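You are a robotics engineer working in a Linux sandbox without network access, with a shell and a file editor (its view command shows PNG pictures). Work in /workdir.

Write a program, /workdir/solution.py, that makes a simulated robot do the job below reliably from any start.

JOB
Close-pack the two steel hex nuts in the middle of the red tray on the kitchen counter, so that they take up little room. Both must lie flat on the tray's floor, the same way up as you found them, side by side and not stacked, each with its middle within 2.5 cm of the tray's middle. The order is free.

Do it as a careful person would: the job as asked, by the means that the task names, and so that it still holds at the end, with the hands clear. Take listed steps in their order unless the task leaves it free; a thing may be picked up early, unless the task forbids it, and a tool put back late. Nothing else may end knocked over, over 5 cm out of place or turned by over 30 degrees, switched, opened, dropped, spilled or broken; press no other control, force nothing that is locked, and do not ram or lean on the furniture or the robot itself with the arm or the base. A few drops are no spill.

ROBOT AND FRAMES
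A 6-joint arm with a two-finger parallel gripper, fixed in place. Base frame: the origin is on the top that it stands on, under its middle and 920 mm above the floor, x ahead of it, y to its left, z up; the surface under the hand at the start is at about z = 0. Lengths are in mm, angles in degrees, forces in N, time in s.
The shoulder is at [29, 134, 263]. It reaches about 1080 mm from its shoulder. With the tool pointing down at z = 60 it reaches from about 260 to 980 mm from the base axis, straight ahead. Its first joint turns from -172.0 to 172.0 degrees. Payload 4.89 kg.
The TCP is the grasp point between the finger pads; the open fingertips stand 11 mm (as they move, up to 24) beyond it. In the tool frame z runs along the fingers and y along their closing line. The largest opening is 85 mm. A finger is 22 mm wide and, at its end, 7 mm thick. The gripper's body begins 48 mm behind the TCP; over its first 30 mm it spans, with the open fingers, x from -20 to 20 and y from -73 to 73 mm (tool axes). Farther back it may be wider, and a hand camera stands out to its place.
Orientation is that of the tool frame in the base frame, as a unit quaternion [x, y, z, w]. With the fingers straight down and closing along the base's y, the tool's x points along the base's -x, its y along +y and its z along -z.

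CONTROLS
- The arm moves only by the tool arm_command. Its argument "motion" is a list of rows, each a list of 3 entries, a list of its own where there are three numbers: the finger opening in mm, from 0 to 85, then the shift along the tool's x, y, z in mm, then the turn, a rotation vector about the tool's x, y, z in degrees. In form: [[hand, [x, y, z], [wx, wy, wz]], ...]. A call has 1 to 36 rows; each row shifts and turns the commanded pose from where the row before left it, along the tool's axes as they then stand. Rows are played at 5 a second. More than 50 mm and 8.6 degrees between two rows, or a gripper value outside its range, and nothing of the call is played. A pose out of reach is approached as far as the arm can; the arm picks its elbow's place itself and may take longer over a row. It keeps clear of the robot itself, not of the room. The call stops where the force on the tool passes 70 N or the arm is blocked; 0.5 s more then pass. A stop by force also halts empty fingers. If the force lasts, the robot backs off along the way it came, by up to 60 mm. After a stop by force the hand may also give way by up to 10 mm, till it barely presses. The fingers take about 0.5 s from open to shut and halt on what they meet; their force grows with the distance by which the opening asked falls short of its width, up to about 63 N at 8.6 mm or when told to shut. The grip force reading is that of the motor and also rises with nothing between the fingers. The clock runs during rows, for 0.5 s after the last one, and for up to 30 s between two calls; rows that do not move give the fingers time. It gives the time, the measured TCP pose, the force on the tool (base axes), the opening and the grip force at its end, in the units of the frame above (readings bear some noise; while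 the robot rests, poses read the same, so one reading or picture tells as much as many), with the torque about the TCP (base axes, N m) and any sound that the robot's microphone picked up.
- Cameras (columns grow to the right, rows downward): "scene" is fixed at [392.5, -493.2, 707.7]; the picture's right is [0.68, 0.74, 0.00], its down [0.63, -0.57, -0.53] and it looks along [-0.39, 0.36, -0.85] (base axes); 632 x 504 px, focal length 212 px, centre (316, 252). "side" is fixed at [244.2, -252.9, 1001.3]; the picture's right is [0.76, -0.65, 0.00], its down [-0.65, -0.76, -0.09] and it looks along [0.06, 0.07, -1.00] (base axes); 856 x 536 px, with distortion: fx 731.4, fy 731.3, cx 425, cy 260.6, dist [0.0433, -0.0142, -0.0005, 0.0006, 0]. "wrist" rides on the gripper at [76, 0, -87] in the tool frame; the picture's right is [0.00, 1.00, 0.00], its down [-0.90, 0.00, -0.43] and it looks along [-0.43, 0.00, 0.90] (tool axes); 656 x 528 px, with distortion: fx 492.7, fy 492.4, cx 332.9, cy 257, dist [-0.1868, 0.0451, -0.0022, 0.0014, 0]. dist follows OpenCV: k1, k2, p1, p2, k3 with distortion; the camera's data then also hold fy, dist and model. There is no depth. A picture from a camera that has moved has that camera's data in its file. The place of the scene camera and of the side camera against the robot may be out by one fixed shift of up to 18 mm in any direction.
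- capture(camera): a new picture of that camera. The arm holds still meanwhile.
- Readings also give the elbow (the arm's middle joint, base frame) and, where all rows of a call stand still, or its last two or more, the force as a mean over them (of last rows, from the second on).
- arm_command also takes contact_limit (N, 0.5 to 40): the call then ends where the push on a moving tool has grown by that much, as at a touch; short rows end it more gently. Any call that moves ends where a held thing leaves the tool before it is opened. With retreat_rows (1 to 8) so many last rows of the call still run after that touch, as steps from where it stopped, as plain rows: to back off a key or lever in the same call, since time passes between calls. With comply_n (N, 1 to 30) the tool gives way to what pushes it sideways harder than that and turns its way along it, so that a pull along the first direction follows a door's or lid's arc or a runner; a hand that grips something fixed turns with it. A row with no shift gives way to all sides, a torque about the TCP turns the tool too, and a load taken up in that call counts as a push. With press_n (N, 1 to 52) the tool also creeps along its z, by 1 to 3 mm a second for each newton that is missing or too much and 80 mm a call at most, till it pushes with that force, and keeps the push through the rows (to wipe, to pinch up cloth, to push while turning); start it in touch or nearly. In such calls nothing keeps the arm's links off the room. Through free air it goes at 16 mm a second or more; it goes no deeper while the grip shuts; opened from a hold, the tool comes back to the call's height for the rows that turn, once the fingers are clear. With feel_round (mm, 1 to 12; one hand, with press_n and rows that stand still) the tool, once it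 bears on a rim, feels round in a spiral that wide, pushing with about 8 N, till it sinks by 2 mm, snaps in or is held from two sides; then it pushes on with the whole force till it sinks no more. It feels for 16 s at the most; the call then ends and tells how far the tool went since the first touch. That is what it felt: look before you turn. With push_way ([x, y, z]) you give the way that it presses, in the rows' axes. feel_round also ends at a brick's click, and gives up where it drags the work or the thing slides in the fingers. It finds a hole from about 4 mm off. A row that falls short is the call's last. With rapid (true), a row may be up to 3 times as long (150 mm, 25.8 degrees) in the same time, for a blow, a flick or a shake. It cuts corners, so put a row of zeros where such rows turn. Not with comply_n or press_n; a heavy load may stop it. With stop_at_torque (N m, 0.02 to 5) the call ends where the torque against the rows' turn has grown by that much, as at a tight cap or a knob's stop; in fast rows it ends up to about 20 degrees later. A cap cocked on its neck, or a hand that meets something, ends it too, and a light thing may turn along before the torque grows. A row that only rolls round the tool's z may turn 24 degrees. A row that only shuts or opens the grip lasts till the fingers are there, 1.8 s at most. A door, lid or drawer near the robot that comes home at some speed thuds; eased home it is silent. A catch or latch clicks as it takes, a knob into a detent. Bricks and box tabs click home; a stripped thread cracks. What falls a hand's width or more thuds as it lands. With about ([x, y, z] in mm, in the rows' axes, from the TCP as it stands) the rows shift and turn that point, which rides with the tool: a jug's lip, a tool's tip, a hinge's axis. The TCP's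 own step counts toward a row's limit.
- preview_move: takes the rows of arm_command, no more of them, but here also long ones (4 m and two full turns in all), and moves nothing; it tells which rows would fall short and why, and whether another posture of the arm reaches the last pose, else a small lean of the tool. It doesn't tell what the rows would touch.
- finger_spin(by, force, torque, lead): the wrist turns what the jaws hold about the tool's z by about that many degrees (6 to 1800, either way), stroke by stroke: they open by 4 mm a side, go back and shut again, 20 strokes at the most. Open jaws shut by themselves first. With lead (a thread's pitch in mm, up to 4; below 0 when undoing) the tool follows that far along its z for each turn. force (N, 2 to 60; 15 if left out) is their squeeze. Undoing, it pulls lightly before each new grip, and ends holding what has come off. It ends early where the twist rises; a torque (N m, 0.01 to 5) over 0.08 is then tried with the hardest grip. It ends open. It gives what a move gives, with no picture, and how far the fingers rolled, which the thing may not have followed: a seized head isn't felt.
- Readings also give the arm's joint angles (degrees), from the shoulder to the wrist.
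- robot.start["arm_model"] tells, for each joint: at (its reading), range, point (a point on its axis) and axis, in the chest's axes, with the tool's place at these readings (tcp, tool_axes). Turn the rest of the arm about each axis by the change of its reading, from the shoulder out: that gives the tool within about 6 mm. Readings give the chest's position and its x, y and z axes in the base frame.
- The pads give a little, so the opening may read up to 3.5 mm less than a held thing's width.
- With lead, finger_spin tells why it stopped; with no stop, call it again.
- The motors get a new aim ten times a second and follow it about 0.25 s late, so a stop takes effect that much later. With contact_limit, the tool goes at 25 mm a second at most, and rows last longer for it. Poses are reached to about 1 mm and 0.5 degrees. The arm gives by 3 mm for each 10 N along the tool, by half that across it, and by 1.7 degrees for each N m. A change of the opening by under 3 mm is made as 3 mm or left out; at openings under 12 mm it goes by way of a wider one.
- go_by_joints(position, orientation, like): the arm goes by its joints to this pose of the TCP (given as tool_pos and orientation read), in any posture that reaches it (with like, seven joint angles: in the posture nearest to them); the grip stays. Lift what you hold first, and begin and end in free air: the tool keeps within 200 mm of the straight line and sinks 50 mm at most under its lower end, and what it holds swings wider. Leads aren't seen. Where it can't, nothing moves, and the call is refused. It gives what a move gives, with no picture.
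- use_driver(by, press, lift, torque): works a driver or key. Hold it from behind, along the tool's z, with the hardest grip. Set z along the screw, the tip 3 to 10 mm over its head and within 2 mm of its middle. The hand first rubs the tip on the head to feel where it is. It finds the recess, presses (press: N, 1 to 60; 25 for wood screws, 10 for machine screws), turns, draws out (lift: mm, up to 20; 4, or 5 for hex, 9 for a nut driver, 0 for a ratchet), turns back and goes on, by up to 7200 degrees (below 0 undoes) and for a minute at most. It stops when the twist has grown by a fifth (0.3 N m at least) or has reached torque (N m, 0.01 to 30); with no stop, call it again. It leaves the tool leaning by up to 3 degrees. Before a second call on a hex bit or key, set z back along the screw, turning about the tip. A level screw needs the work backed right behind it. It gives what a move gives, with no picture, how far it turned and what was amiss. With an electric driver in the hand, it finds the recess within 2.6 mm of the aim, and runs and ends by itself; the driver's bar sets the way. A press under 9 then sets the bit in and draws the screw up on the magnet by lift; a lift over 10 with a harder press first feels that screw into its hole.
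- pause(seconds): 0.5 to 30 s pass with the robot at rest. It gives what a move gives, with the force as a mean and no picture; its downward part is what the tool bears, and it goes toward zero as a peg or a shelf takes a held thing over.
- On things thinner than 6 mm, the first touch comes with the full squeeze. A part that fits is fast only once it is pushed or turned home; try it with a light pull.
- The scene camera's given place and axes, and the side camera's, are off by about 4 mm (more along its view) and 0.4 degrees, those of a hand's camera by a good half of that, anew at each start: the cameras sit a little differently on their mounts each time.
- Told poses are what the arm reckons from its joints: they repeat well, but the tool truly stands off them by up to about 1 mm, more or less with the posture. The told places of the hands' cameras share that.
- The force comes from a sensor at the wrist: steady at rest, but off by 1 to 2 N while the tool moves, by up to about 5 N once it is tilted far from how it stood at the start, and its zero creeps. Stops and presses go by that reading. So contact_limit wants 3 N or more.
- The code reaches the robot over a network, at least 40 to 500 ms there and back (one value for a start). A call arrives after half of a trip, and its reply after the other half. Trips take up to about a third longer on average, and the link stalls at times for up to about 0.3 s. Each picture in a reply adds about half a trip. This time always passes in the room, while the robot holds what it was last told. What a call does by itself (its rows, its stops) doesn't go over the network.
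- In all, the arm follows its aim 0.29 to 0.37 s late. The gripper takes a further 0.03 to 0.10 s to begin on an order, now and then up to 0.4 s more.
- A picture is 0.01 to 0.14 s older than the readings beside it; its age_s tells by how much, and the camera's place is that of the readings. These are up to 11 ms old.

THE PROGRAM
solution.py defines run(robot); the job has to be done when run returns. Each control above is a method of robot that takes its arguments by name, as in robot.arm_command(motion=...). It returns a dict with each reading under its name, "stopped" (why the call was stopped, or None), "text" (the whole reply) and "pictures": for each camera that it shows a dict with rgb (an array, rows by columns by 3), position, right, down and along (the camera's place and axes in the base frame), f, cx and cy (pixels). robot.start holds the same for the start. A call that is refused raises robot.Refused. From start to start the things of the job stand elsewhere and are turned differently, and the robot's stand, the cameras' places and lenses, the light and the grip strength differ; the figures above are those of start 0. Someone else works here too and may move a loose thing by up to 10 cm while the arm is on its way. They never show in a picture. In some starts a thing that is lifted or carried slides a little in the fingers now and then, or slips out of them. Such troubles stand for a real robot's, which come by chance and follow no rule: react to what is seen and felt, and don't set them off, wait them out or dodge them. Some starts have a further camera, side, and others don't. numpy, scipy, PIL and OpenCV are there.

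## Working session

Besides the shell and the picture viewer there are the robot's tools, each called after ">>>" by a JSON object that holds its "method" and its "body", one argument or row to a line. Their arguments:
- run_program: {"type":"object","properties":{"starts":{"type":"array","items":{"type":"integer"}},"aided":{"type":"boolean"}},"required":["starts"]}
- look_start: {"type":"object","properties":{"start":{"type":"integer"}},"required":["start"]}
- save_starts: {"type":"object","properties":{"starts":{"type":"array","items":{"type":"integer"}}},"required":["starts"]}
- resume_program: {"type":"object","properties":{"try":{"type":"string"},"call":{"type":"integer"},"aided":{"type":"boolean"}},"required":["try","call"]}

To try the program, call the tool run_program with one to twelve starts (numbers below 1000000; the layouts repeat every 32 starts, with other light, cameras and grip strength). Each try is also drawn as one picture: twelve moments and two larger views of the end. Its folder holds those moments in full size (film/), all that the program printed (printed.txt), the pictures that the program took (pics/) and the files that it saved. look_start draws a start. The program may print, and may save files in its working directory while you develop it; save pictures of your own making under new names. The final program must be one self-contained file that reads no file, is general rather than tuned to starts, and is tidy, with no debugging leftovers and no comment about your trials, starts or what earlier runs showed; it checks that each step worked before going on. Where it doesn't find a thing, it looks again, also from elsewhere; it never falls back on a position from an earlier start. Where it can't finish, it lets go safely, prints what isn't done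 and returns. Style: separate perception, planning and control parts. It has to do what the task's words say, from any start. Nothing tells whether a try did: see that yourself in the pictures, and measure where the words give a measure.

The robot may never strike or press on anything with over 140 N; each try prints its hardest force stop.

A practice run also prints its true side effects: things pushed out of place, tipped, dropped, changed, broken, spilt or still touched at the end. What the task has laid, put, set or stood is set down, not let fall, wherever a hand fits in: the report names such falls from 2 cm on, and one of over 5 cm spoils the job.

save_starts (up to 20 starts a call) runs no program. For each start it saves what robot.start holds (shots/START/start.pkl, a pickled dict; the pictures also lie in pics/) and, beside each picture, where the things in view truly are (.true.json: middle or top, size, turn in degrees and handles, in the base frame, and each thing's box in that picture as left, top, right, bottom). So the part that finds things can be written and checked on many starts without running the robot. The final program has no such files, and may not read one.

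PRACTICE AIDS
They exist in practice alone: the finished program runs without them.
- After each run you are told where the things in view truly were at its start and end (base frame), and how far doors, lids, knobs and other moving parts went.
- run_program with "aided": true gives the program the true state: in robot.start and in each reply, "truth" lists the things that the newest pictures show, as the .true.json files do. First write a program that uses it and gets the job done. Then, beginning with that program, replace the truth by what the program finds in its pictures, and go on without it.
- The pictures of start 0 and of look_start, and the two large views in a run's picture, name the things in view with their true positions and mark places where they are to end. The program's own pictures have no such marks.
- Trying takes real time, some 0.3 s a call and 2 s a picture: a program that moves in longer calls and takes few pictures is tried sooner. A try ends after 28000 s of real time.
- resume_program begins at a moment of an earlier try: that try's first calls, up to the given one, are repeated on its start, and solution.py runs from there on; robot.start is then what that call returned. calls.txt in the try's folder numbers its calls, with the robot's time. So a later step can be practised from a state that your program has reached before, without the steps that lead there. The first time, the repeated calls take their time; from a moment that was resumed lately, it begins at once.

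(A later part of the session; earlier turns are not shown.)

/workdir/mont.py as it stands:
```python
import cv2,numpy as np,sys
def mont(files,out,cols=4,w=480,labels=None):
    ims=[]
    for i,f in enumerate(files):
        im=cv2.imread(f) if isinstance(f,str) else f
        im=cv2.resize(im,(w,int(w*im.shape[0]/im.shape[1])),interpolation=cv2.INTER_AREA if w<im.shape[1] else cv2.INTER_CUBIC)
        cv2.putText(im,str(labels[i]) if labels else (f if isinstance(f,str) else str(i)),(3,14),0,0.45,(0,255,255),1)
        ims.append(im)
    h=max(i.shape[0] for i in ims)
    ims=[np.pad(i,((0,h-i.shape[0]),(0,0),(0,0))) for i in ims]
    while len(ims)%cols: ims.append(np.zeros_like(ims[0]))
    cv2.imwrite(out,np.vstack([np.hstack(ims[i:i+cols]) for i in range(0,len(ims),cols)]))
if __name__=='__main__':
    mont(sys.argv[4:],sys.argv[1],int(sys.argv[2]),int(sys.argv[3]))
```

View /workdir/m1.png

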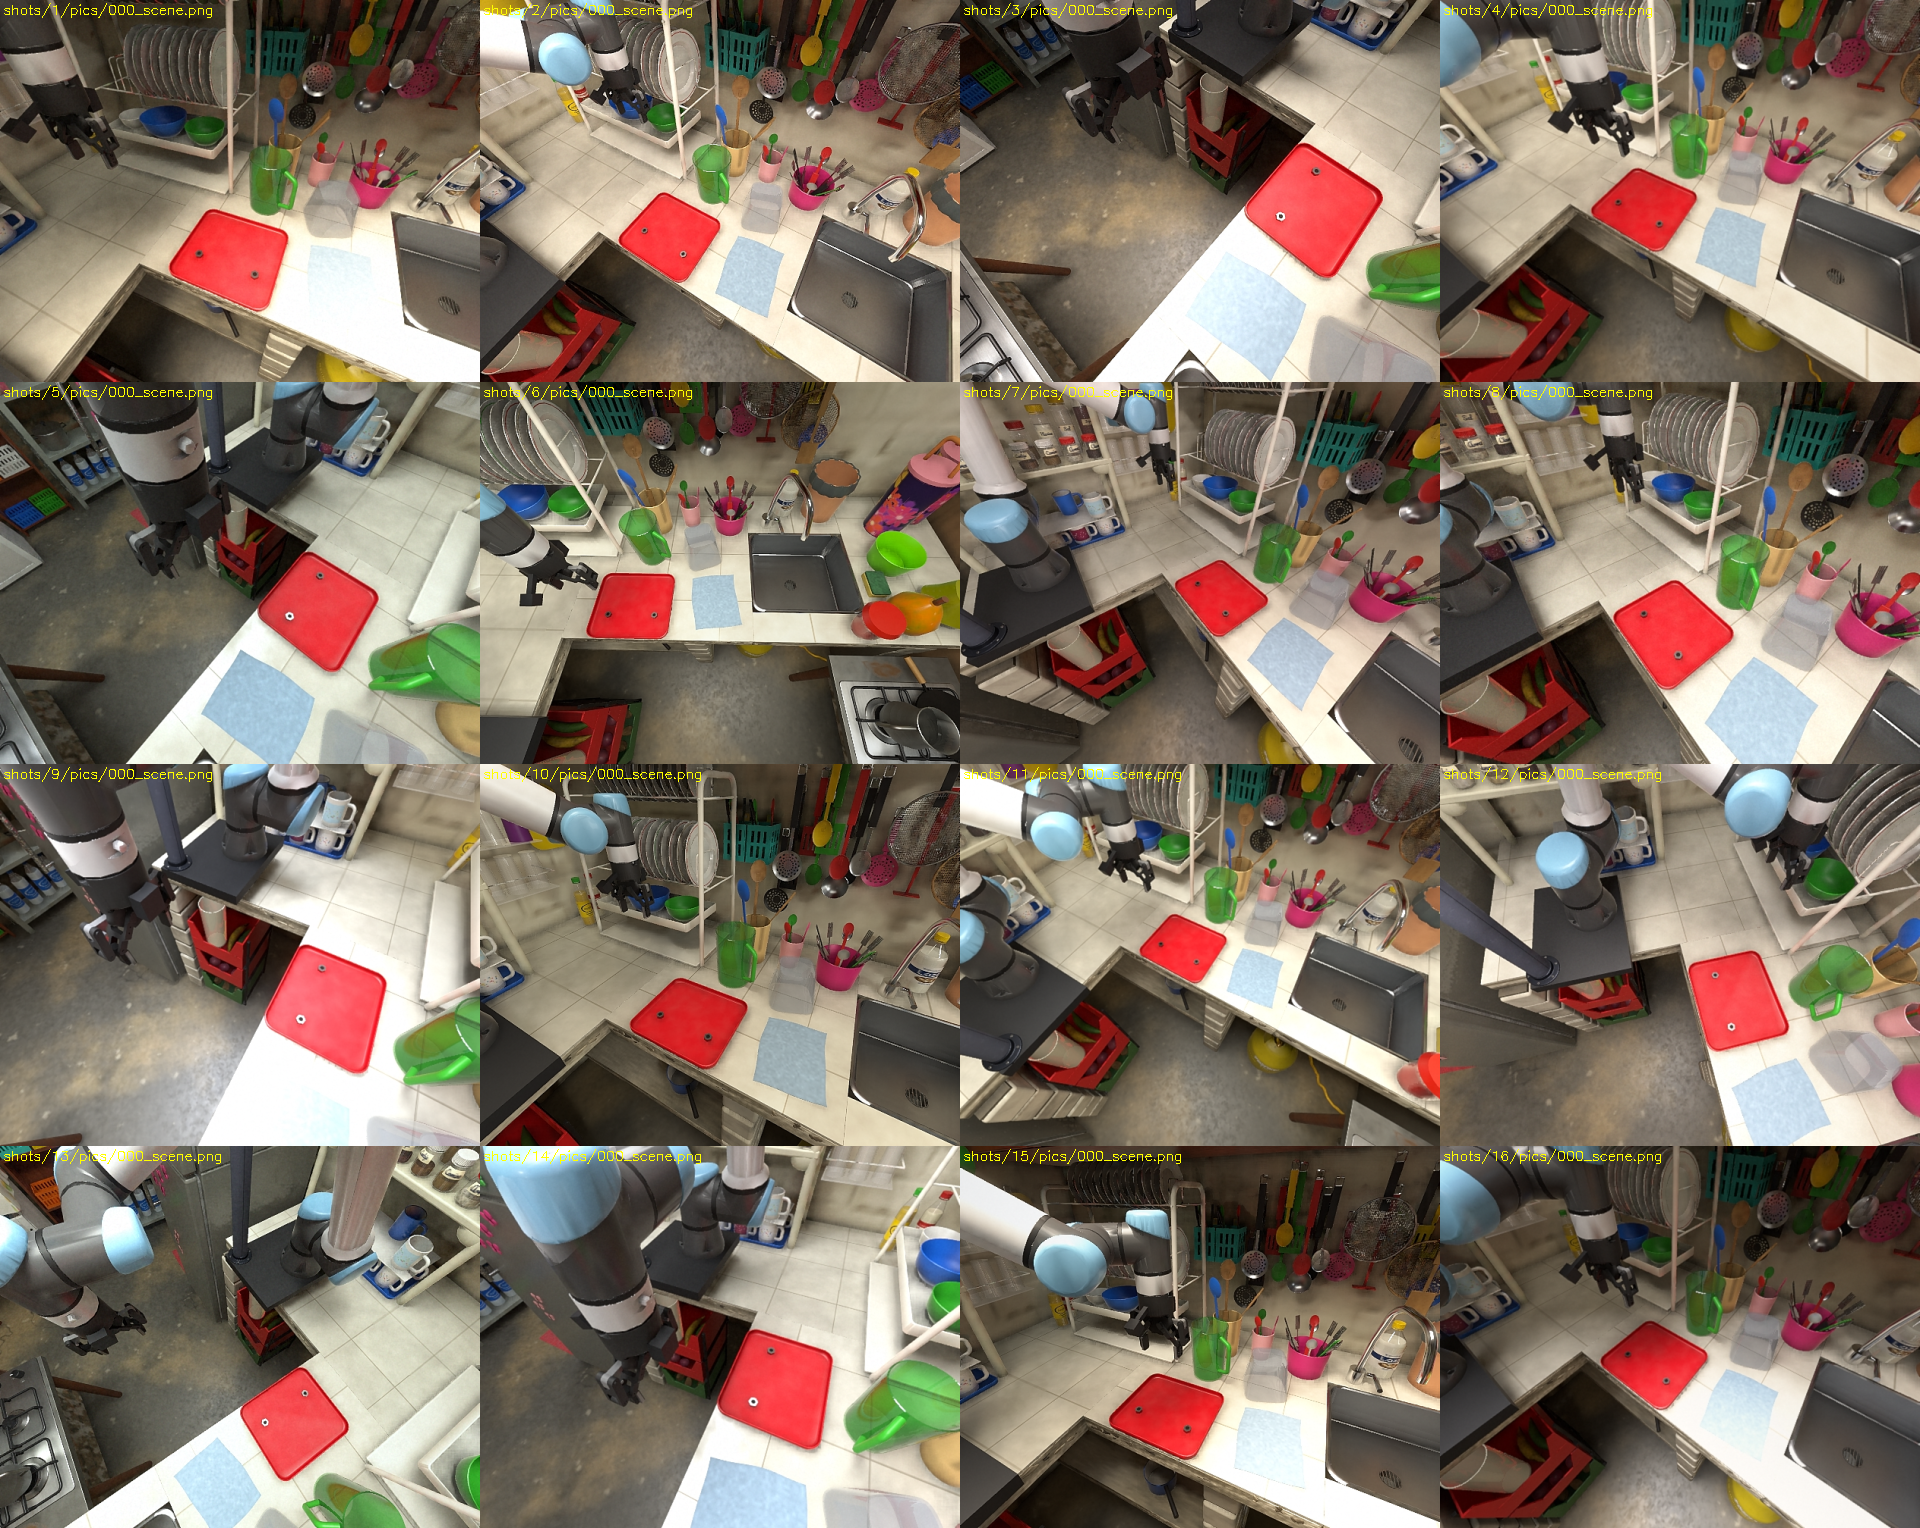

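View /workdir/m2.png

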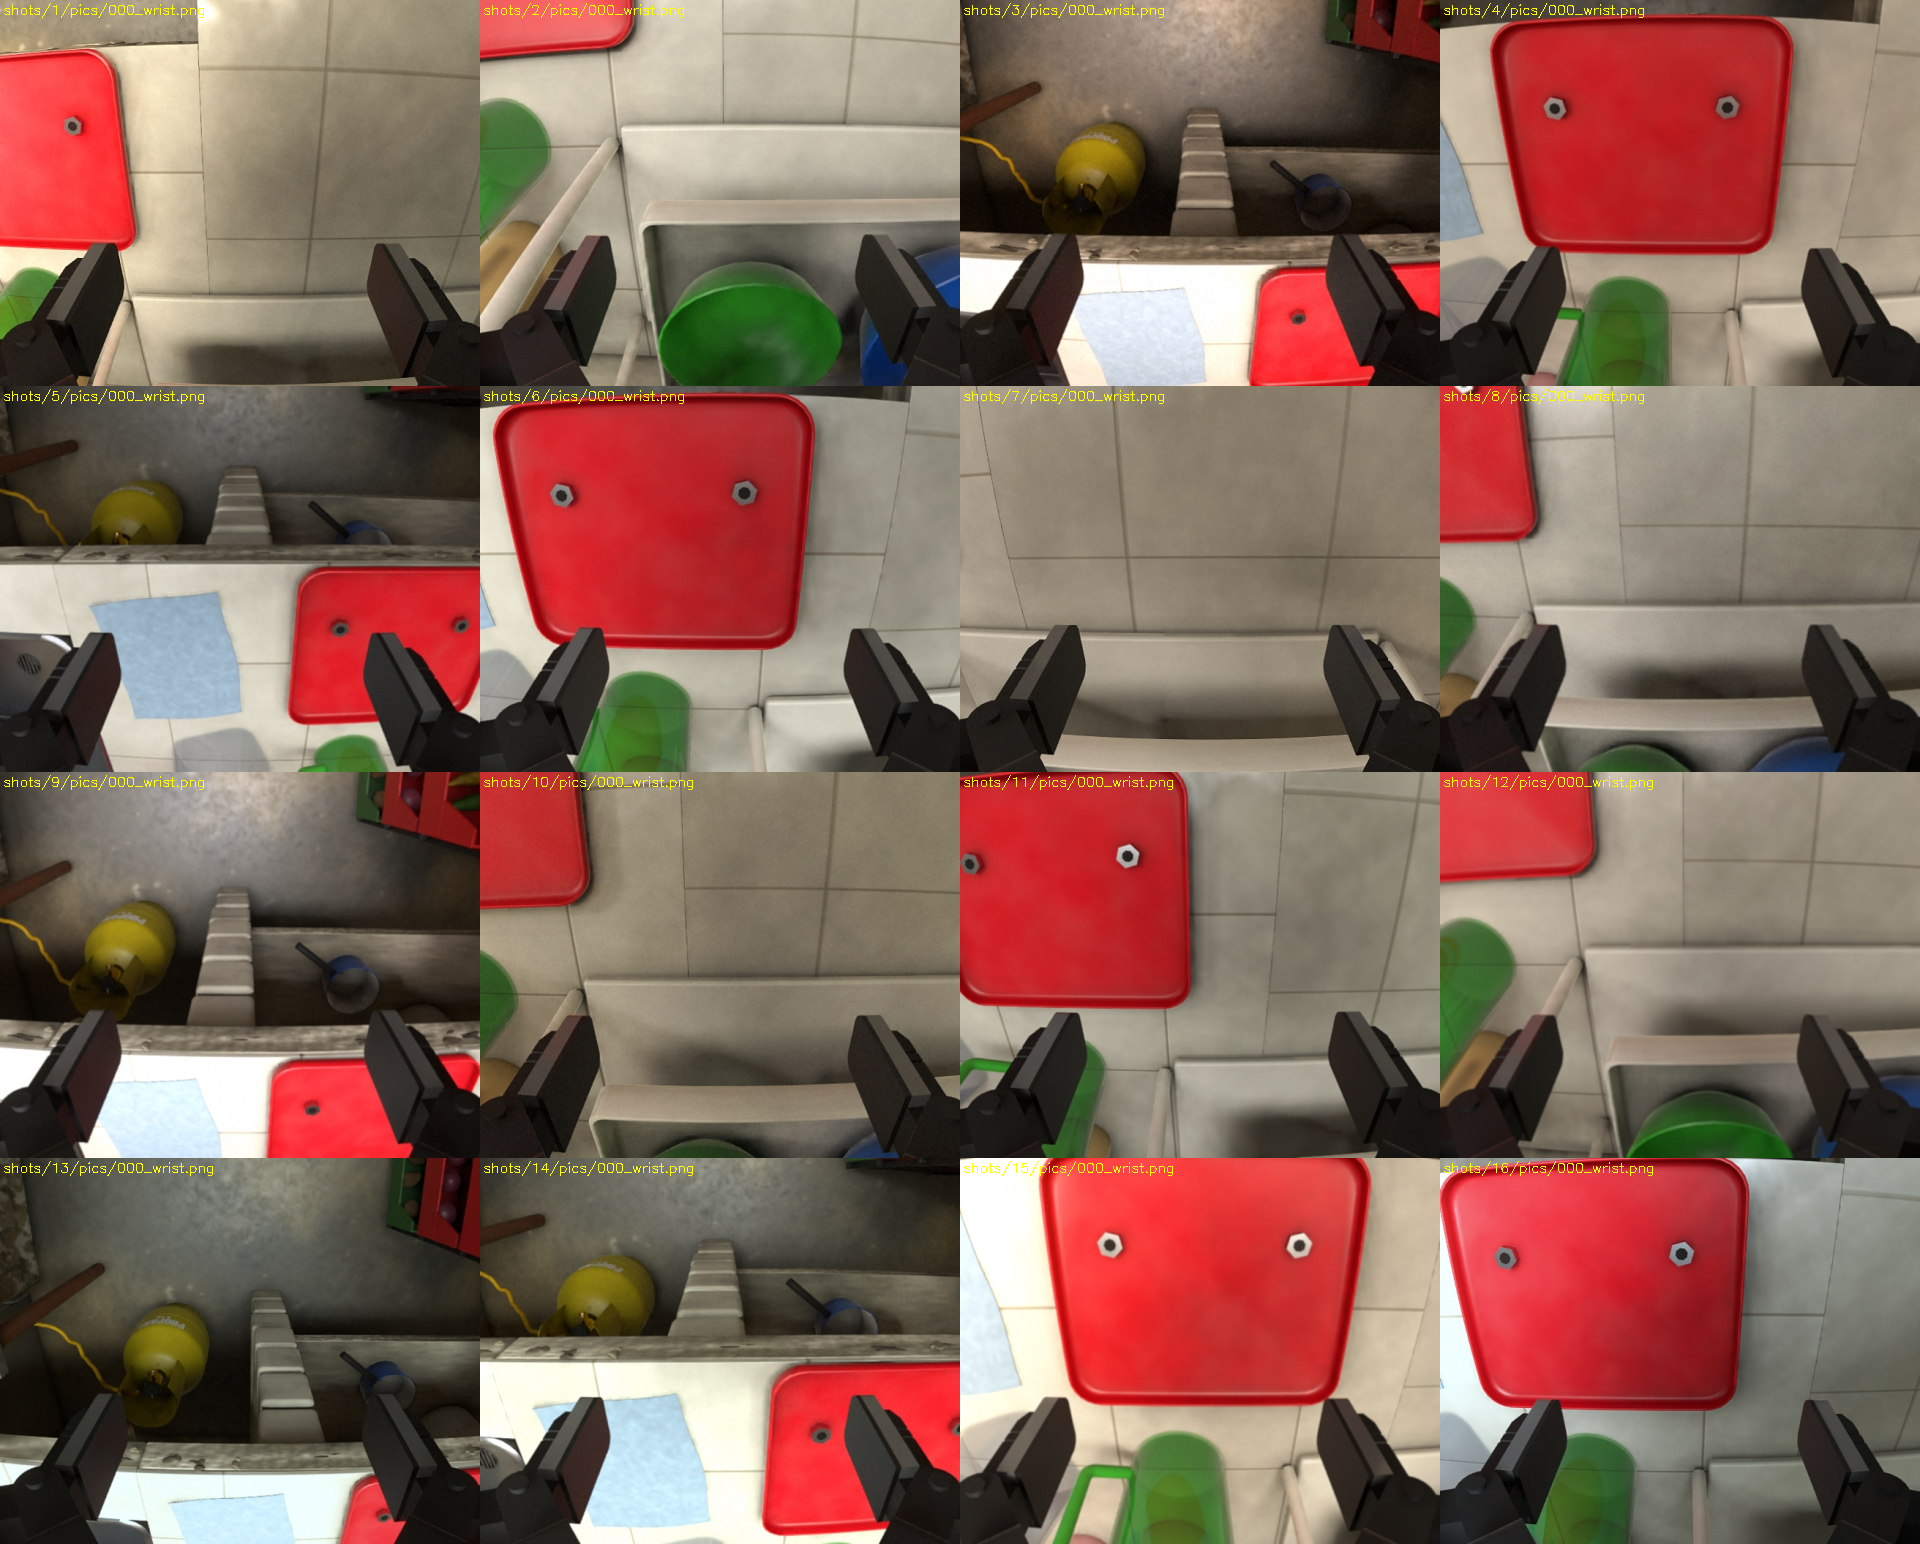

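View /workdir/m3.png

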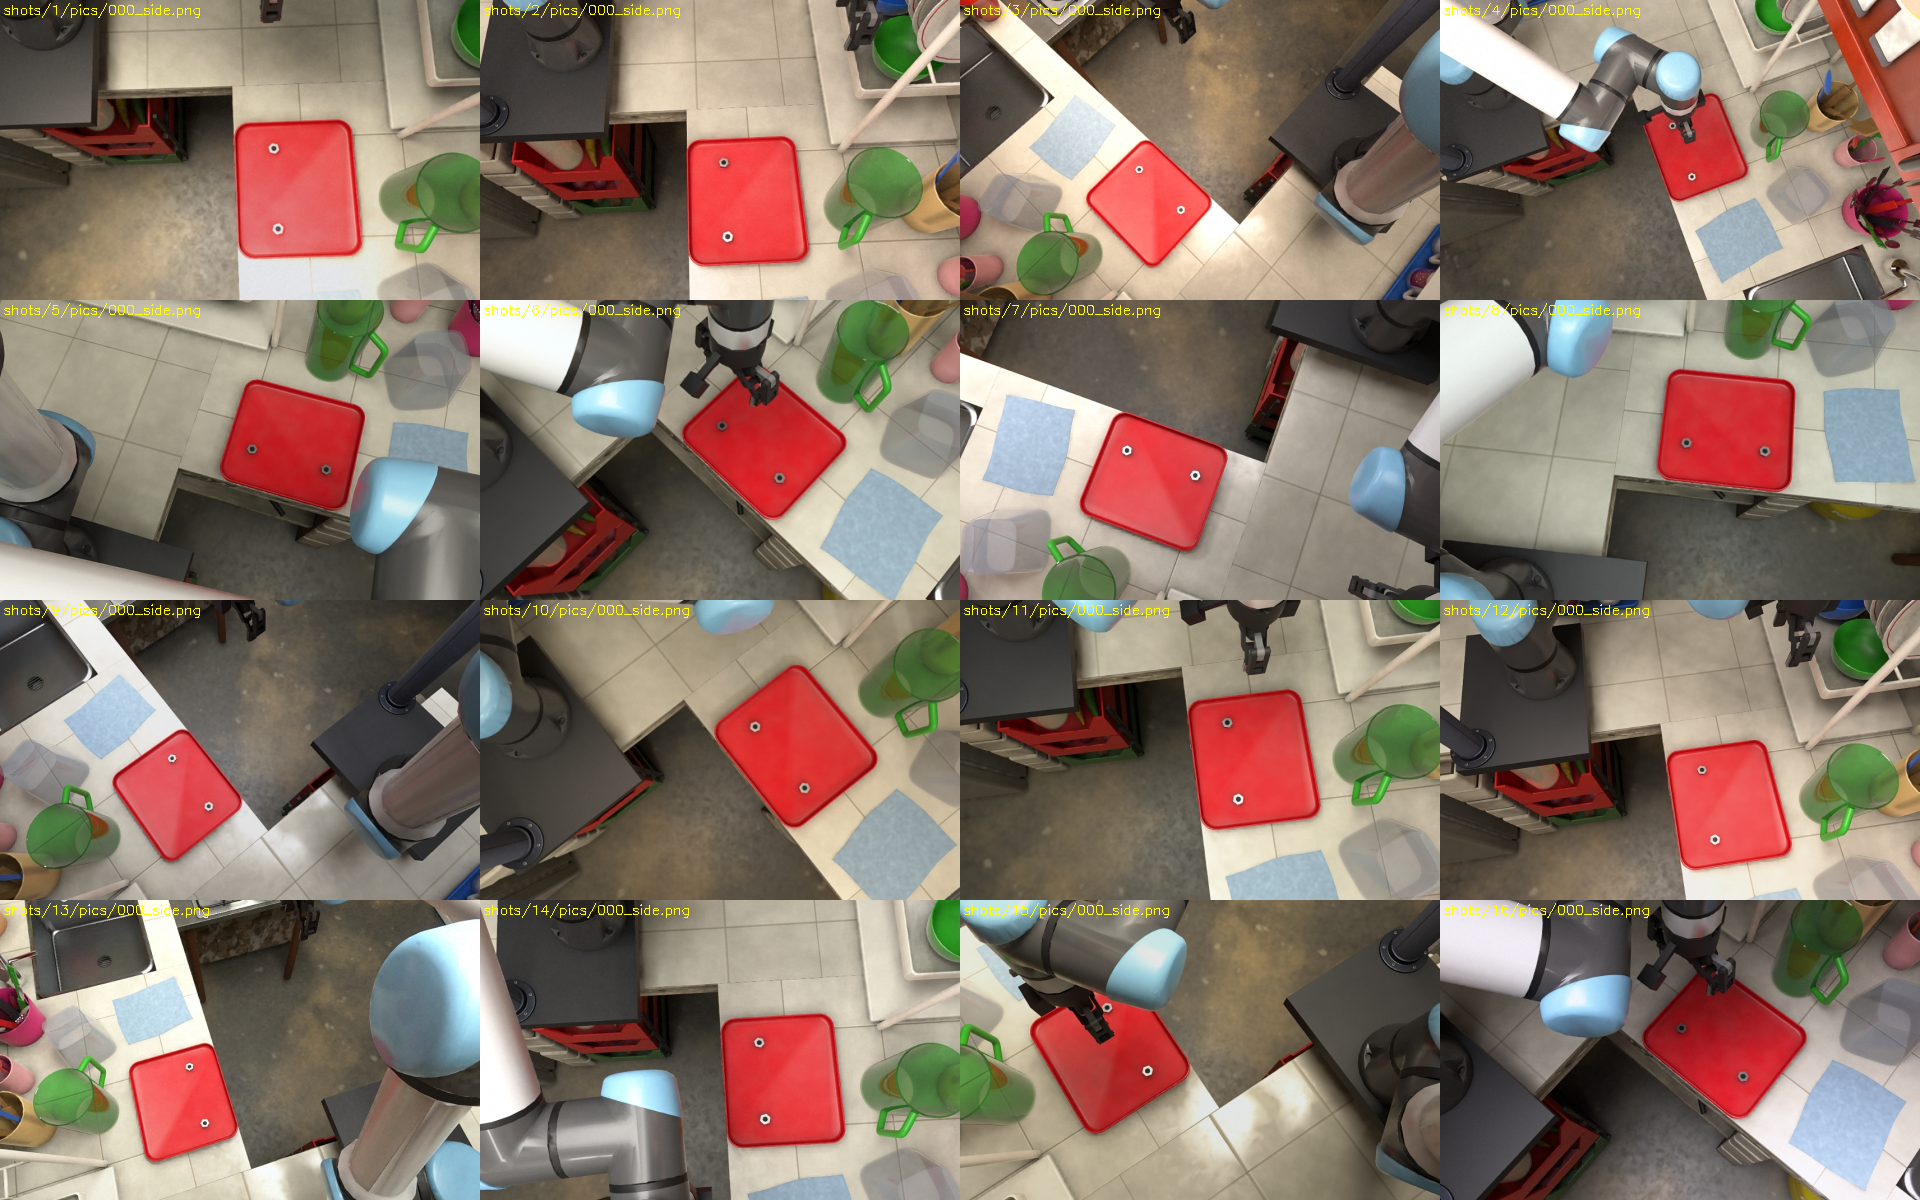

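```bash
cd /workdir; cat > solution.py <<'E'
import numpy as np, time
from scipy.spatial.transform import Rotation as Rot

def down(yaw):
    return Rot.from_euler('z', yaw, degrees=True) * Rot.from_matrix(np.diag([-1., 1, -1]))

class Arm:
    def __init__(s, robot):
        s.r = robot; s.last = robot.start; s.grip = 85
    def pose(s):
        return np.array(s.last['tool_pos']), Rot.from_quat(s.last['orientation'])
    def move(s, p, R=None, grip=None, step=40, settle=1, **kw):
        p0, R0 = s.pose()
        if R is None: R = R0
        if grip is not None: s.grip = grip
        w = (R0.inv() * R).as_rotvec()
        n = int(max(1, np.ceil(np.linalg.norm(p - p0) / step), np.ceil(np.degrees(np.linalg.norm(w)) / 8)))
        rows = []
        for i in range(n):
            Ri = R0 * Rot.from_rotvec(w * i / n)
            rows.append([s.grip, Ri.inv().apply((p - p0) / n).tolist(), np.degrees(w / n).tolist()])
        rows += [[s.grip, [0, 0, 0], [0, 0, 0]]] * settle
        s.last = s.r.arm_command(motion=rows, **kw)
        print('MOVE', np.round(p, 1), s.grip, kw, '->', s.last['text'].replace('\n', ' | '), list(s.last['pictures']), s.last['stopped'])
        return s.last

def run(robot):
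    a = Arm(robot)
    tr = robot.start['truth']
    print(tr)
    tray = [t for t in tr if t['name'] == 'glass tray'][0]
    c = np.array(tray.get('top', tray.get('centre')), float)
    nuts = [t for t in tr if t['name'] == 'axle nut']
    a.move(np.array([c[0] - 45, c[1], 270]), down(0))
    print(a.last.keys())
    r = robot.capture(camera='wrist'); print(r.keys(), r['text'])
    for w in (85, 60, 45, 38, 30, 19, 0):
        a.move(np.array([c[0], c[1], 36]), down(0), grip=w, settle=3)
        a.move(np.array([c[0], c[1], 10 if w == 85 else 16]), down(0), step=2, settle=0, contact_limit=4)
        r = robot.pause(seconds=0.5); a.last = r; print('PAUSE', r['text'].replace('\n', ' | '))
    a.move(np.array([c[0], c[1], 80]), down(0), grip=45)
    n = nuts[0]
    a.move(np.array([n['centre'][0], n['centre'][1], 80]), down(15), grip=45)
    robot.capture(camera='wrist')
E
```

```text
(no output)
```

>>> {"method": "run_program", "body": {
  "starts": [6],
  "aided": true
}}

```text
start 6: the program ran to its end; ended at 38 s after 26 calls; force stops 0; side effects: none; picture: runs/003_start6/film.png
truly, at the start (base frame, mm): axle nut middle [440.0, -260.0, 8.0], turned 15.0 degrees; glass tray top [480.0, -340.0, 4.0], turned 90.0 degrees; axle nut middle [440.0, -420.0, 8.0], turned 45.0 degrees; glass tray middle [480.0, -340.0, 9.0], turned 90.0 degrees; juice jug middle [688.0, -390.0, 95.0], turned 60.0 degrees; serving spoon middle [807.0, -358.0, 163.0], turned -113.0 degrees; plastic bowl middle [805.0, -100.0, 159.0], turned 0.0 degrees; clear tub middle [700.0, -570.0, 63.0], turned 20.0 degrees; cleaning cloth middle [502.0, -627.0, 1.0], its own corners [[414.0, -723.0, 3.0], [609.0, -695.0, 1.0], [588.0, -538.0, 1.0], [394.0, -565.0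, 1.0]], 100% lying open; plate middle [835.0, -173.0, 359.0], turned 0.0 degrees; plate middle [835.0, -142.0, 359.0], turned 0.0 degrees; wooden paddle middle [851.0, -416.0, 141.0], turned 0.0 degrees; plate middle [835.0, -111.0, 359.0], turned 0.0 degrees; utensil crock middle [850.0, -380.0, 80.0], turned 0.0 degrees
truly, at the end (base frame, mm): axle nut middle [437.0, -247.0, 8.0], turned 17.0 degrees; glass tray top [480.0, -326.0, 4.0], turned 92.0 degrees; axle nut middle [443.0, -406.0, 8.0], turned 47.0 degrees; glass tray middle [480.0, -326.0, 9.0], turned 92.0 degrees; juice jug middle [688.0, -390.0, 95.0], turned 60.0 degrees; cleaning cloth middle [502.0, -627.0, 1.0], its own corners [[414.0, -723.0, 3.0], [609.0, -695.0, 1.0], [588.0, -538.0, 1.0], [394.0, -565.0, 1.0]], 100% lying open; serving spoon middle [807.0, -358.0, 163.0], turned -113.0 degrees; plastic bowl middle [805.0, -100.0, 159.0], turned 0.0 degrees; clear tub middle [700.0, -570.0, 63.0], turned 20.0 degrees; utensil crock middle [850.0, -380.0, 80.0], turned 0.0 degrees
width: 0.0 | finger_force: 49.9 | joint angles: [-53.3, 33.0, 0.0, 117.9, 151.1, 90.2, -53.2] | elbow: [204.0, -180.9, 620.0] | joints allow a turn about the tool's z of: [220.0, -120.0] | chest position: [0.1, 0.0, 263.1] | chest axes: [[1.0, 0.0, 0.0], [0.0, 1.0, 0.0], [0.0, 0.0, 1.0]] [] None
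MOVE [ 480. -340.   16.] 0 {'contact_limit': 4} -> t: 34.4 | tool_pos: [479.8, -339.9, 27.9] | orientation: [0.001, 1.0, -0.003, 0.0] | force: [-0.5, -0.1, 0.8] | wrist_torque: [0.02, -0.1, 0.03] | gripper_width: 0.0 | finger_force: 50.3 | joint angles: [-53.2, 34.0, 0.0, 117.8, 152.1, 90.2, -53.2] | elbow: [208.0, -185.7, 615.0] | joints allow a turn about the tool's z of: [220.0, -120.0] | chest position: [0.1, 0.0, 263.1] | chest axes: [[1.0, 0.0, 0.0], [0.0, 1.0, 0.0], [0.0, 0.0, 1.0]] | stopped in row 6: the force on the tool changed by as much as was asked; the commanded pose now lies on the row's line, as far along as the tool got [] stopped in row 6: the force on the tool changed by as much as was asked; the commanded pose now lies on the row's line, as far along as the tool got
PAUSE t: 35.5 | tool_pos: [479.8, -339.9, 27.9] | orientation: [0.001, 1.0, -0.003, 0.0] | force: [-0.4, -0.1, 0.5] | mean force: [-0.55, -0.16, 0.52] | wrist_torque: [0.0, -0.1, 0.02] | gripper_width: 0.0 | finger_force: 49.6 | joint angles: [-53.2, 34.0, 0.0, 117.8, 152.1, 90.2, -53.2] | elbow: [208.0, -185.7, 615.0] | chest position: [0.1, 0.0, 263.1] | chest axes: [[1.0, 0.0, 0.0], [0.0, 1.0, 0.0], [0.0, 0.0, 1.0]]
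MOVE [ 480. -340.   80.] 45 {} -> t: 36.8 | tool_pos: [480.3, -340.4, 80.0] | orientation: [-0.003, 1.0, 0.001, -0.001] | force: [-0.4, 0.2, 0.4] | wrist_torque: [-0.02, -0.06, -0.02] | gripper_width: 45.1 | finger_force: 0.0 | joint angles: [-53.4, 27.4, 0.0, 116.8, 144.1, 90.0, -53.7] | elbow: [182.1, -153.2, 639.8] | joints allow a turn about the tool's z of: [220.0, -120.0] | chest position: [0.1, 0.0, 263.1] | chest axes: [[1.0, 0.0, 0.0], [0.0, 1.0, 0.0], [0.0, 0.0, 1.0]] [] None
MOVE [ 440. -260.   80.] 45 {} -> t: 38.3 | tool_pos: [440.5, -259.9, 80.0] | orientation: [-0.13, 0.992, -0.001, 0.001] | force: [-0.5, -0.1, 0.2] | wrist_torque: [0.04, -0.09, 0.02] | gripper_width: 45.1 | finger_force: 0.0 | joint angles: [-51.3, 20.1, 0.0, 130.1, 150.3, 90.0, -66.1] | elbow: [157.0, -108.9, 662.0] | joints allow a turn about the tool's z of: [240.0, -100.0] | chest position: [0.1, 0.0, 263.1] | chest axes: [[1.0, 0.0, 0.0], [0.0, 1.0, 0.0], [0.0, 0.0, 1.0]] [] None
```

```bash
cd /workdir; ls -R runs/003_start6; cat runs/003_start6/calls.txt | cut -c1-250; sed -e 's/| elbow.*chest axes: \[\[1.0, 0.0, 0.0\], \[0.0, 1.0, 0.0\], \[0.0, 0.0, 1.0\]\]//' runs/003_start6/printed.txt | tail -n +2 | cut -c1-420
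```

```text
runs/003_start6:
calls.txt
film
film.png
pics
printed.txt
solution.py

runs/003_start6/film:
00_0s.png
01_7s.png
02_7s.png
03_13s.png
04_19s.png
05_19s.png
06_26s.png
07_26s.png
08_31s.png
09_37s.png
10_37s.png
11_38s.png

runs/003_start6/pics:
000_scene.json
000_scene.png
000_side.json
000_side.png
000_wrist.json
000_wrist.png
002_wrist.json
002_wrist.png
032_wrist.json
032_wrist.png
1 1.3 s arm_command
2 1.4 s capture
3 3.9 s arm_command
4 7.2 s arm_command
5 8.2 s pause
6 9.7 s arm_command
7 12.1 s arm_command
8 13.2 s pause
9 14.7 s arm_command
10 16.6 s arm_command
11 17.7 s pause
12 19.2 s arm_command
13 21.1 s arm_command
14 22.2 s pause
15 23.7 s arm_command
16 25.7 s arm_command
17 26.8 s pause
18 28.3 s arm_command
19 30.0 s arm_command
20 31.1 s pause
21 32.6 s arm_command
22 34.4 s arm_command
23 35.5 s pause
24 36.8 s arm_command
25 38.3 s arm_command
26 38.4 s capture
MOVE [ 435. -340.  270.] 85 {} -> t: 1.3 | tool_pos: [434.9, -340.4, 269.4] | orientation: [0.001, 1.0, 0.0, 0.0] | force: [-0.5, 0.2, 0.1] | wrist_torque: [0.0, -0.07, -0.01] | gripper_width: 85.1 | finger_force: 0.0 | joint angles: [-57.6, 5.0, 0.0, 111.4, 116.5, 90.0, -57.5] | elbow: [86.0, -28.0, 686.0] | joints allow a turn about the tool's z of: [230.0, -110.0] | chest position: [0.1, 0.0, 263.1] | chest axes: 
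dict_keys(['stopped', 'text', 't', 'tool_pos', 'orientation', 'force', 'wrist_torque', 'gripper_width', 'finger_force', 'joint angles', 'elbow', "joints allow a turn about the tool's z of", 'chest position', 'chest axes', 'truth', 'pictures'])
dict_keys(['stopped', 'text', 'taken', 'truth', 'pictures']) taken
MOVE [ 480. -340.   36.] 85 {} -> t: 3.9 | tool_pos: [480.0, -339.2, 36.3] | orientation: [0.001, 1.0, -0.001, 0.0] | force: [-0.3, 0.0, 0.1] | mean force: [0.14, -0.22, -0.29] | wrist_torque: [0.02, -0.06, 0.02] | gripper_width: 85.1 | finger_force: 0.0 | joint angles: [-53.3, 32.9, 0.0, 117.8, 150.7, 90.0, -53.2]  [] None
MOVE [ 480. -340.   10.] 85 {'contact_limit': 4} -> t: 7.2 | tool_pos: [480.3, -340.6, 15.2] | orientation: [-0.003, 1.0, -0.001, 0.0] | force: [-0.1, 0.1, 0.8] | wrist_torque: [-0.04, -0.04, 0.02] | gripper_width: 85.1 | finger_force: 0.3 | joint angles: [-53.4, 35.8, 0.0, 117.7, 153.5, 90.0, -53.8]  | stopped in row 13: the force on the tool changed by as much as was asked; the commanded pose now lies on the row's 
PAUSE t: 8.2 | tool_pos: [480.3, -340.5, 15.2] | orientation: [-0.003, 1.0, -0.001, 0.0] | force: [-0.2, 0.3, 0.7] | mean force: [-0.16, 0.3, 0.61] | wrist_torque: [-0.05, -0.04, 0.02] | gripper_width: 85.1 | finger_force: 0.2 | joint angles: [-53.3, 35.8, 0.0, 117.7, 153.5, 90.0, -53.8] 
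MOVE [ 480. -340.   36.] 60 {} -> t: 9.7 | tool_pos: [479.3, -339.7, 35.7] | orientation: [0.001, 1.0, 0.001, 0.0] | force: [0.4, 0.2, 0.3] | mean force: [0.14, 0.05, 0.15] | wrist_torque: [-0.02, 0.04, 0.0] | gripper_width: 59.6 | finger_force: 0.0 | joint angles: [-53.4, 32.9, 0.0, 117.7, 150.6, 90.0, -53.3]  [] None
MOVE [ 480. -340.   16.] 60 {'contact_limit': 4} -> t: 12.1 | tool_pos: [480.4, -339.9, 23.1] | orientation: [0.001, 1.0, 0.001, 0.0] | force: [0.0, 0.4, 0.6] | wrist_torque: [-0.04, 0.0, 0.03] | gripper_width: 59.6 | finger_force: 0.1 | joint angles: [-53.3, 34.7, 0.0, 117.6, 152.3, 90.0, -53.2]  | stopped in row 9: the force on the tool changed by as much as was asked; the commanded pose now lies on the row's line,
PAUSE t: 13.2 | tool_pos: [480.4, -339.9, 23.1] | orientation: [0.001, 1.0, 0.001, 0.0] | force: [0.1, 0.1, 0.4] | mean force: [0.07, 0.25, 0.36] | wrist_torque: [-0.01, 0.01, 0.03] | gripper_width: 59.6 | finger_force: 0.3 | joint angles: [-53.3, 34.7, 0.0, 117.6, 152.3, 90.0, -53.2] 
MOVE [ 480. -340.   36.] 45 {} -> t: 14.7 | tool_pos: [480.1, -339.6, 35.8] | orientation: [0.001, 1.0, 0.001, 0.0] | force: [-0.2, 0.1, -0.3] | mean force: [-0.34, 0.24, -0.23] | wrist_torque: [-0.01, -0.03, -0.01] | gripper_width: 44.8 | finger_force: 0.1 | joint angles: [-53.3, 33.0, 0.0, 117.6, 150.6, 90.0, -53.2]  [] None
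MOVE [ 480. -340.   16.] 45 {'contact_limit': 4} -> t: 16.6 | tool_pos: [480.1, -339.7, 26.0] | orientation: [0.001, 1.0, 0.0, 0.0] | force: [-0.5, 0.2, 1.0] | wrist_torque: [0.02, -0.07, 0.01] | gripper_width: 44.8 | finger_force: 0.1 | joint angles: [-53.3, 34.3, 0.0, 117.7, 152.0, 90.0, -53.2]  | stopped in row 7: the force on the tool changed by as much as was asked; the commanded pose now lies on the row's line,
PAUSE t: 17.7 | tool_pos: [480.1, -339.7, 26.1] | orientation: [0.001, 1.0, 0.001, 0.0] | force: [-0.6, 0.0, 0.6] | mean force: [-0.55, -0.1, 0.67] | wrist_torque: [0.01, -0.08, 0.0] | gripper_width: 44.8 | finger_force: 0.0 | joint angles: [-53.3, 34.3, 0.0, 117.7, 151.9, 90.0, -53.2] 
MOVE [ 480. -340.   36.] 38 {} -> t: 19.2 | tool_pos: [480.2, -339.9, 35.7] | orientation: [-0.004, 1.0, 0.001, 0.0] | force: [-0.3, -0.1, 0.0] | mean force: [-0.44, 0.05, 0.02] | wrist_torque: [0.03, -0.04, -0.01] | gripper_width: 37.7 | finger_force: 0.1 | joint angles: [-53.3, 33.0, 0.0, 117.6, 150.6, 90.0, -53.8]  [] None
MOVE [ 480. -340.   16.] 38 {'contact_limit': 4} -> t: 21.1 | tool_pos: [480.2, -340.6, 26.7] | orientation: [0.001, 1.0, 0.001, 0.0] | force: [-0.7, 0.3, 1.1] | wrist_torque: [-0.01, -0.12, 0.01] | gripper_width: 37.7 | finger_force: 0.1 | joint angles: [-53.4, 34.2, 0.0, 117.6, 151.7, 90.0, -53.3]  | stopped in row 7: the force on the tool changed by as much as was asked; the commanded pose now lies on the row's li
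PAUSE t: 22.2 | tool_pos: [480.2, -340.6, 26.7] | orientation: [0.001, 1.0, 0.001, 0.0] | force: [-0.5, 0.4, 0.8] | mean force: [-0.48, 0.4, 0.82] | wrist_torque: [-0.03, -0.09, 0.02] | gripper_width: 37.7 | finger_force: 0.1 | joint angles: [-53.4, 34.2, 0.0, 117.6, 151.7, 90.0, -53.3] 
MOVE [ 480. -340.   36.] 30 {} -> t: 23.7 | tool_pos: [479.9, -339.3, 35.9] | orientation: [0.001, 1.0, 0.001, 0.0] | force: [-0.1, -0.2, 0.0] | mean force: [-0.23, -0.11, 0.03] | wrist_torque: [0.04, -0.02, -0.02] | gripper_width: 29.6 | finger_force: 0.1 | joint angles: [-53.3, 32.9, 0.0, 117.7, 150.5, 90.0, -53.2]  [] None
MOVE [ 480. -340.   16.] 30 {'contact_limit': 4} -> t: 25.7 | tool_pos: [479.8, -340.0, 27.7] | orientation: [0.001, 1.0, -0.003, 0.0] | force: [-0.2, 0.0, 1.2] | wrist_torque: [0.03, -0.08, 0.01] | gripper_width: 29.6 | finger_force: 0.2 | joint angles: [-53.3, 34.1, 0.0, 117.9, 152.2, 90.2, -53.2]  | stopped in row 7: the force on the tool changed by as much as was asked; the commanded pose now lies on the row's li
PAUSE t: 26.8 | tool_pos: [479.8, -340.0, 27.7] | orientation: [0.001, 1.0, -0.003, 0.0] | force: [-0.4, -0.1, 1.0] | mean force: [-0.29, -0.11, 0.96] | wrist_torque: [0.06, -0.09, 0.01] | gripper_width: 29.6 | finger_force: 0.4 | joint angles: [-53.3, 34.1, 0.0, 117.9, 152.3, 90.2, -53.2] 
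MOVE [ 480. -340.   36.] 19 {} -> t: 28.3 | tool_pos: [479.7, -340.1, 35.9] | orientation: [-0.004, 1.0, 0.001, 0.0] | force: [-0.2, -0.1, -0.1] | mean force: [-0.5, 0.21, 0.04] | wrist_torque: [0.05, -0.04, -0.01] | gripper_width: 18.9 | finger_force: 0.0 | joint angles: [-53.4, 33.0, 0.0, 117.6, 150.5, 89.9, -53.8]  [] None
MOVE [ 480. -340.   16.] 19 {'contact_limit': 4} -> t: 30.0 | tool_pos: [479.8, -339.8, 28.3] | orientation: [0.001, 1.0, 0.001, 0.0] | force: [-0.4, 0.5, 1.1] | wrist_torque: [-0.04, -0.05, 0.01] | gripper_width: 18.9 | finger_force: 0.0 | joint angles: [-53.4, 34.0, 0.0, 117.7, 151.5, 89.9, -53.3]  | stopped in row 6: the force on the tool changed by as much as was asked; the commanded pose now lies on the row's li
PAUSE t: 31.1 | tool_pos: [479.8, -339.9, 28.3] | orientation: [0.001, 1.0, 0.002, 0.0] | force: [-0.3, 0.3, 0.5] | mean force: [-0.34, 0.43, 0.74] | wrist_torque: [-0.03, -0.04, 0.0] | gripper_width: 18.9 | finger_force: 0.1 | joint angles: [-53.4, 34.0, 0.0, 117.7, 151.5, 89.9, -53.3] 
MOVE [ 480. -340.   36.] 0 {} -> t: 32.6 | tool_pos: [479.6, -339.9, 35.7] | orientation: [0.001, 1.0, -0.003, 0.0] | force: [-0.6, 0.6, 0.4] | mean force: [-0.28, 0.39, 0.37] | wrist_torque: [-0.08, -0.09, 0.0] | gripper_width: 0.0 | finger_force: 49.9 | joint angles: [-53.3, 33.0, 0.0, 117.9, 151.1, 90.2, -53.2]  [] None
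MOVE [ 480. -340.   16.] 0 {'contact_limit': 4} -> t: 34.4 | tool_pos: [479.8, -339.9, 27.9] | orientation: [0.001, 1.0, -0.003, 0.0] | force: [-0.5, -0.1, 0.8] | wrist_torque: [0.02, -0.1, 0.03] | gripper_width: 0.0 | finger_force: 50.3 | joint angles: [-53.2, 34.0, 0.0, 117.8, 152.1, 90.2, -53.2]  | stopped in row 6: the force on the tool changed by as much as was asked; the commanded pose now lies on the row's lin
PAUSE t: 35.5 | tool_pos: [479.8, -339.9, 27.9] | orientation: [0.001, 1.0, -0.003, 0.0] | force: [-0.4, -0.1, 0.5] | mean force: [-0.55, -0.16, 0.52] | wrist_torque: [0.0, -0.1, 0.02] | gripper_width: 0.0 | finger_force: 49.6 | joint angles: [-53.2, 34.0, 0.0, 117.8, 152.1, 90.2, -53.2] 
MOVE [ 480. -340.   80.] 45 {} -> t: 36.8 | tool_pos: [480.3, -340.4, 80.0] | orientation: [-0.003, 1.0, 0.001, -0.001] | force: [-0.4, 0.2, 0.4] | wrist_torque: [-0.02, -0.06, -0.02] | gripper_width: 45.1 | finger_force: 0.0 | joint angles: [-53.4, 27.4, 0.0, 116.8, 144.1, 90.0, -53.7]  [] None
MOVE [ 440. -260.   80.] 45 {} -> t: 38.3 | tool_pos: [440.5, -259.9, 80.0] | orientation: [-0.13, 0.992, -0.001, 0.001] | force: [-0.5, -0.1, 0.2] | wrist_torque: [0.04, -0.09, 0.02] | gripper_width: 45.1 | finger_force: 0.0 | joint angles: [-51.3, 20.1, 0.0, 130.1, 150.3, 90.0, -66.1]  [] None
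```

View /workdir/runs/003_start6/film.png

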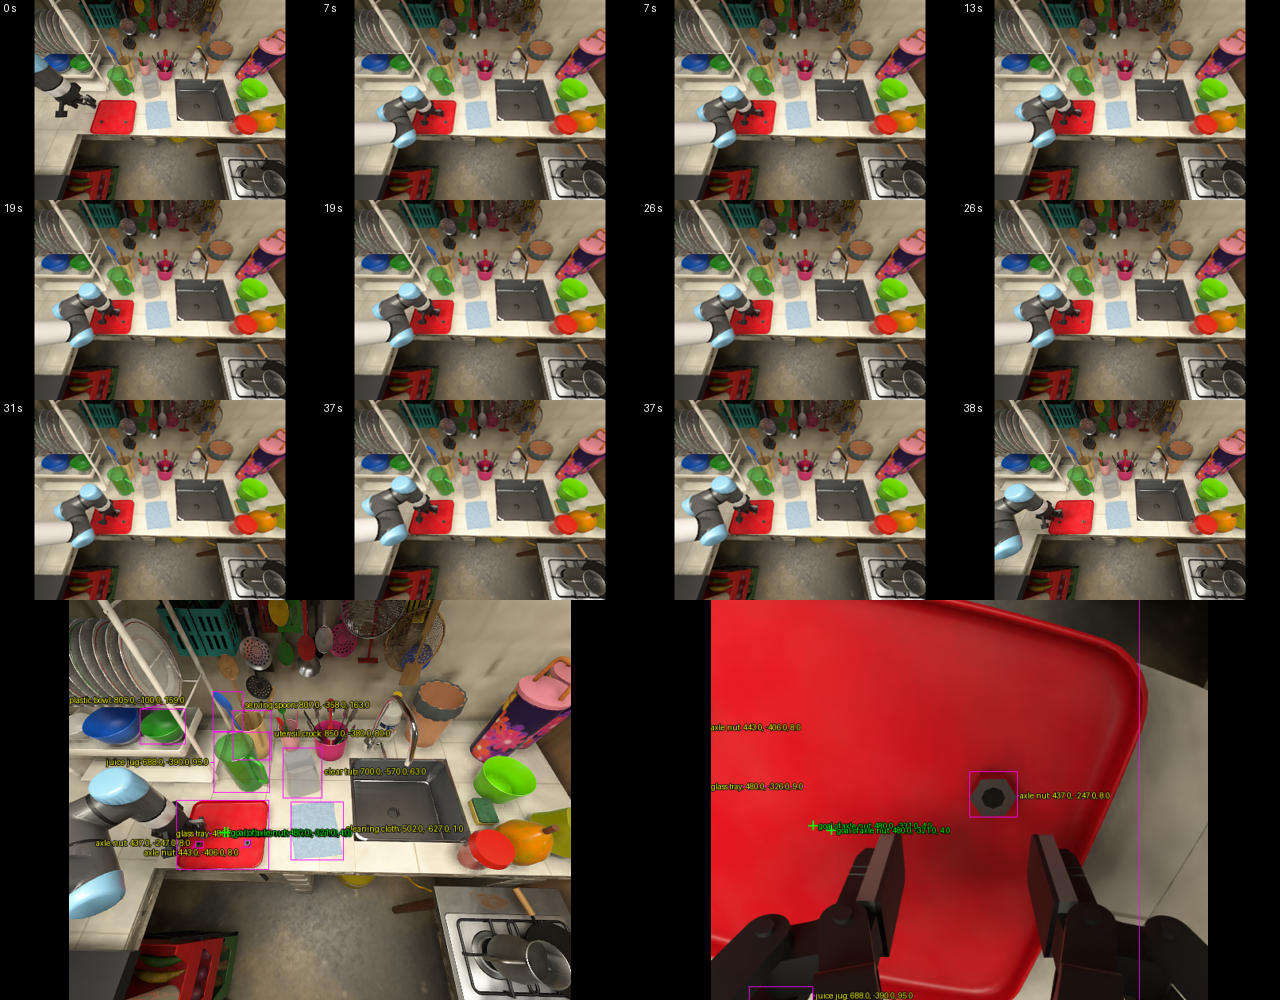

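```bash
cd /workdir; python3 - <<'E'
import cv2,glob,numpy as np
from mont import mont
fs=sorted(glob.glob('runs/003_start6/film/*.png'))
print(cv2.imread(fs[0]).shape)
mont([cv2.imread(f)[230:360,110:290] for f in fs],'m1.png',4,450,labels=[f[-10:] for f in fs])
for f in fs:
    im=cv2.imread(f).astype(int)[230:360,110:290]
    m=(im[...,2]-np.maximum(im[...,0],im[...,1])>80)
    print(f,np.nonzero(m[70:90])[1].max())
E
```

```text
(400, 640, 3)Traceback (most recent call last):
  File "<stdin>", line 9, in <module>
    return umr_maximum(a, axis, None, out, keepdims, initial, where)
ValueError: zero-size array to reduction operation maximum which has no identity
```

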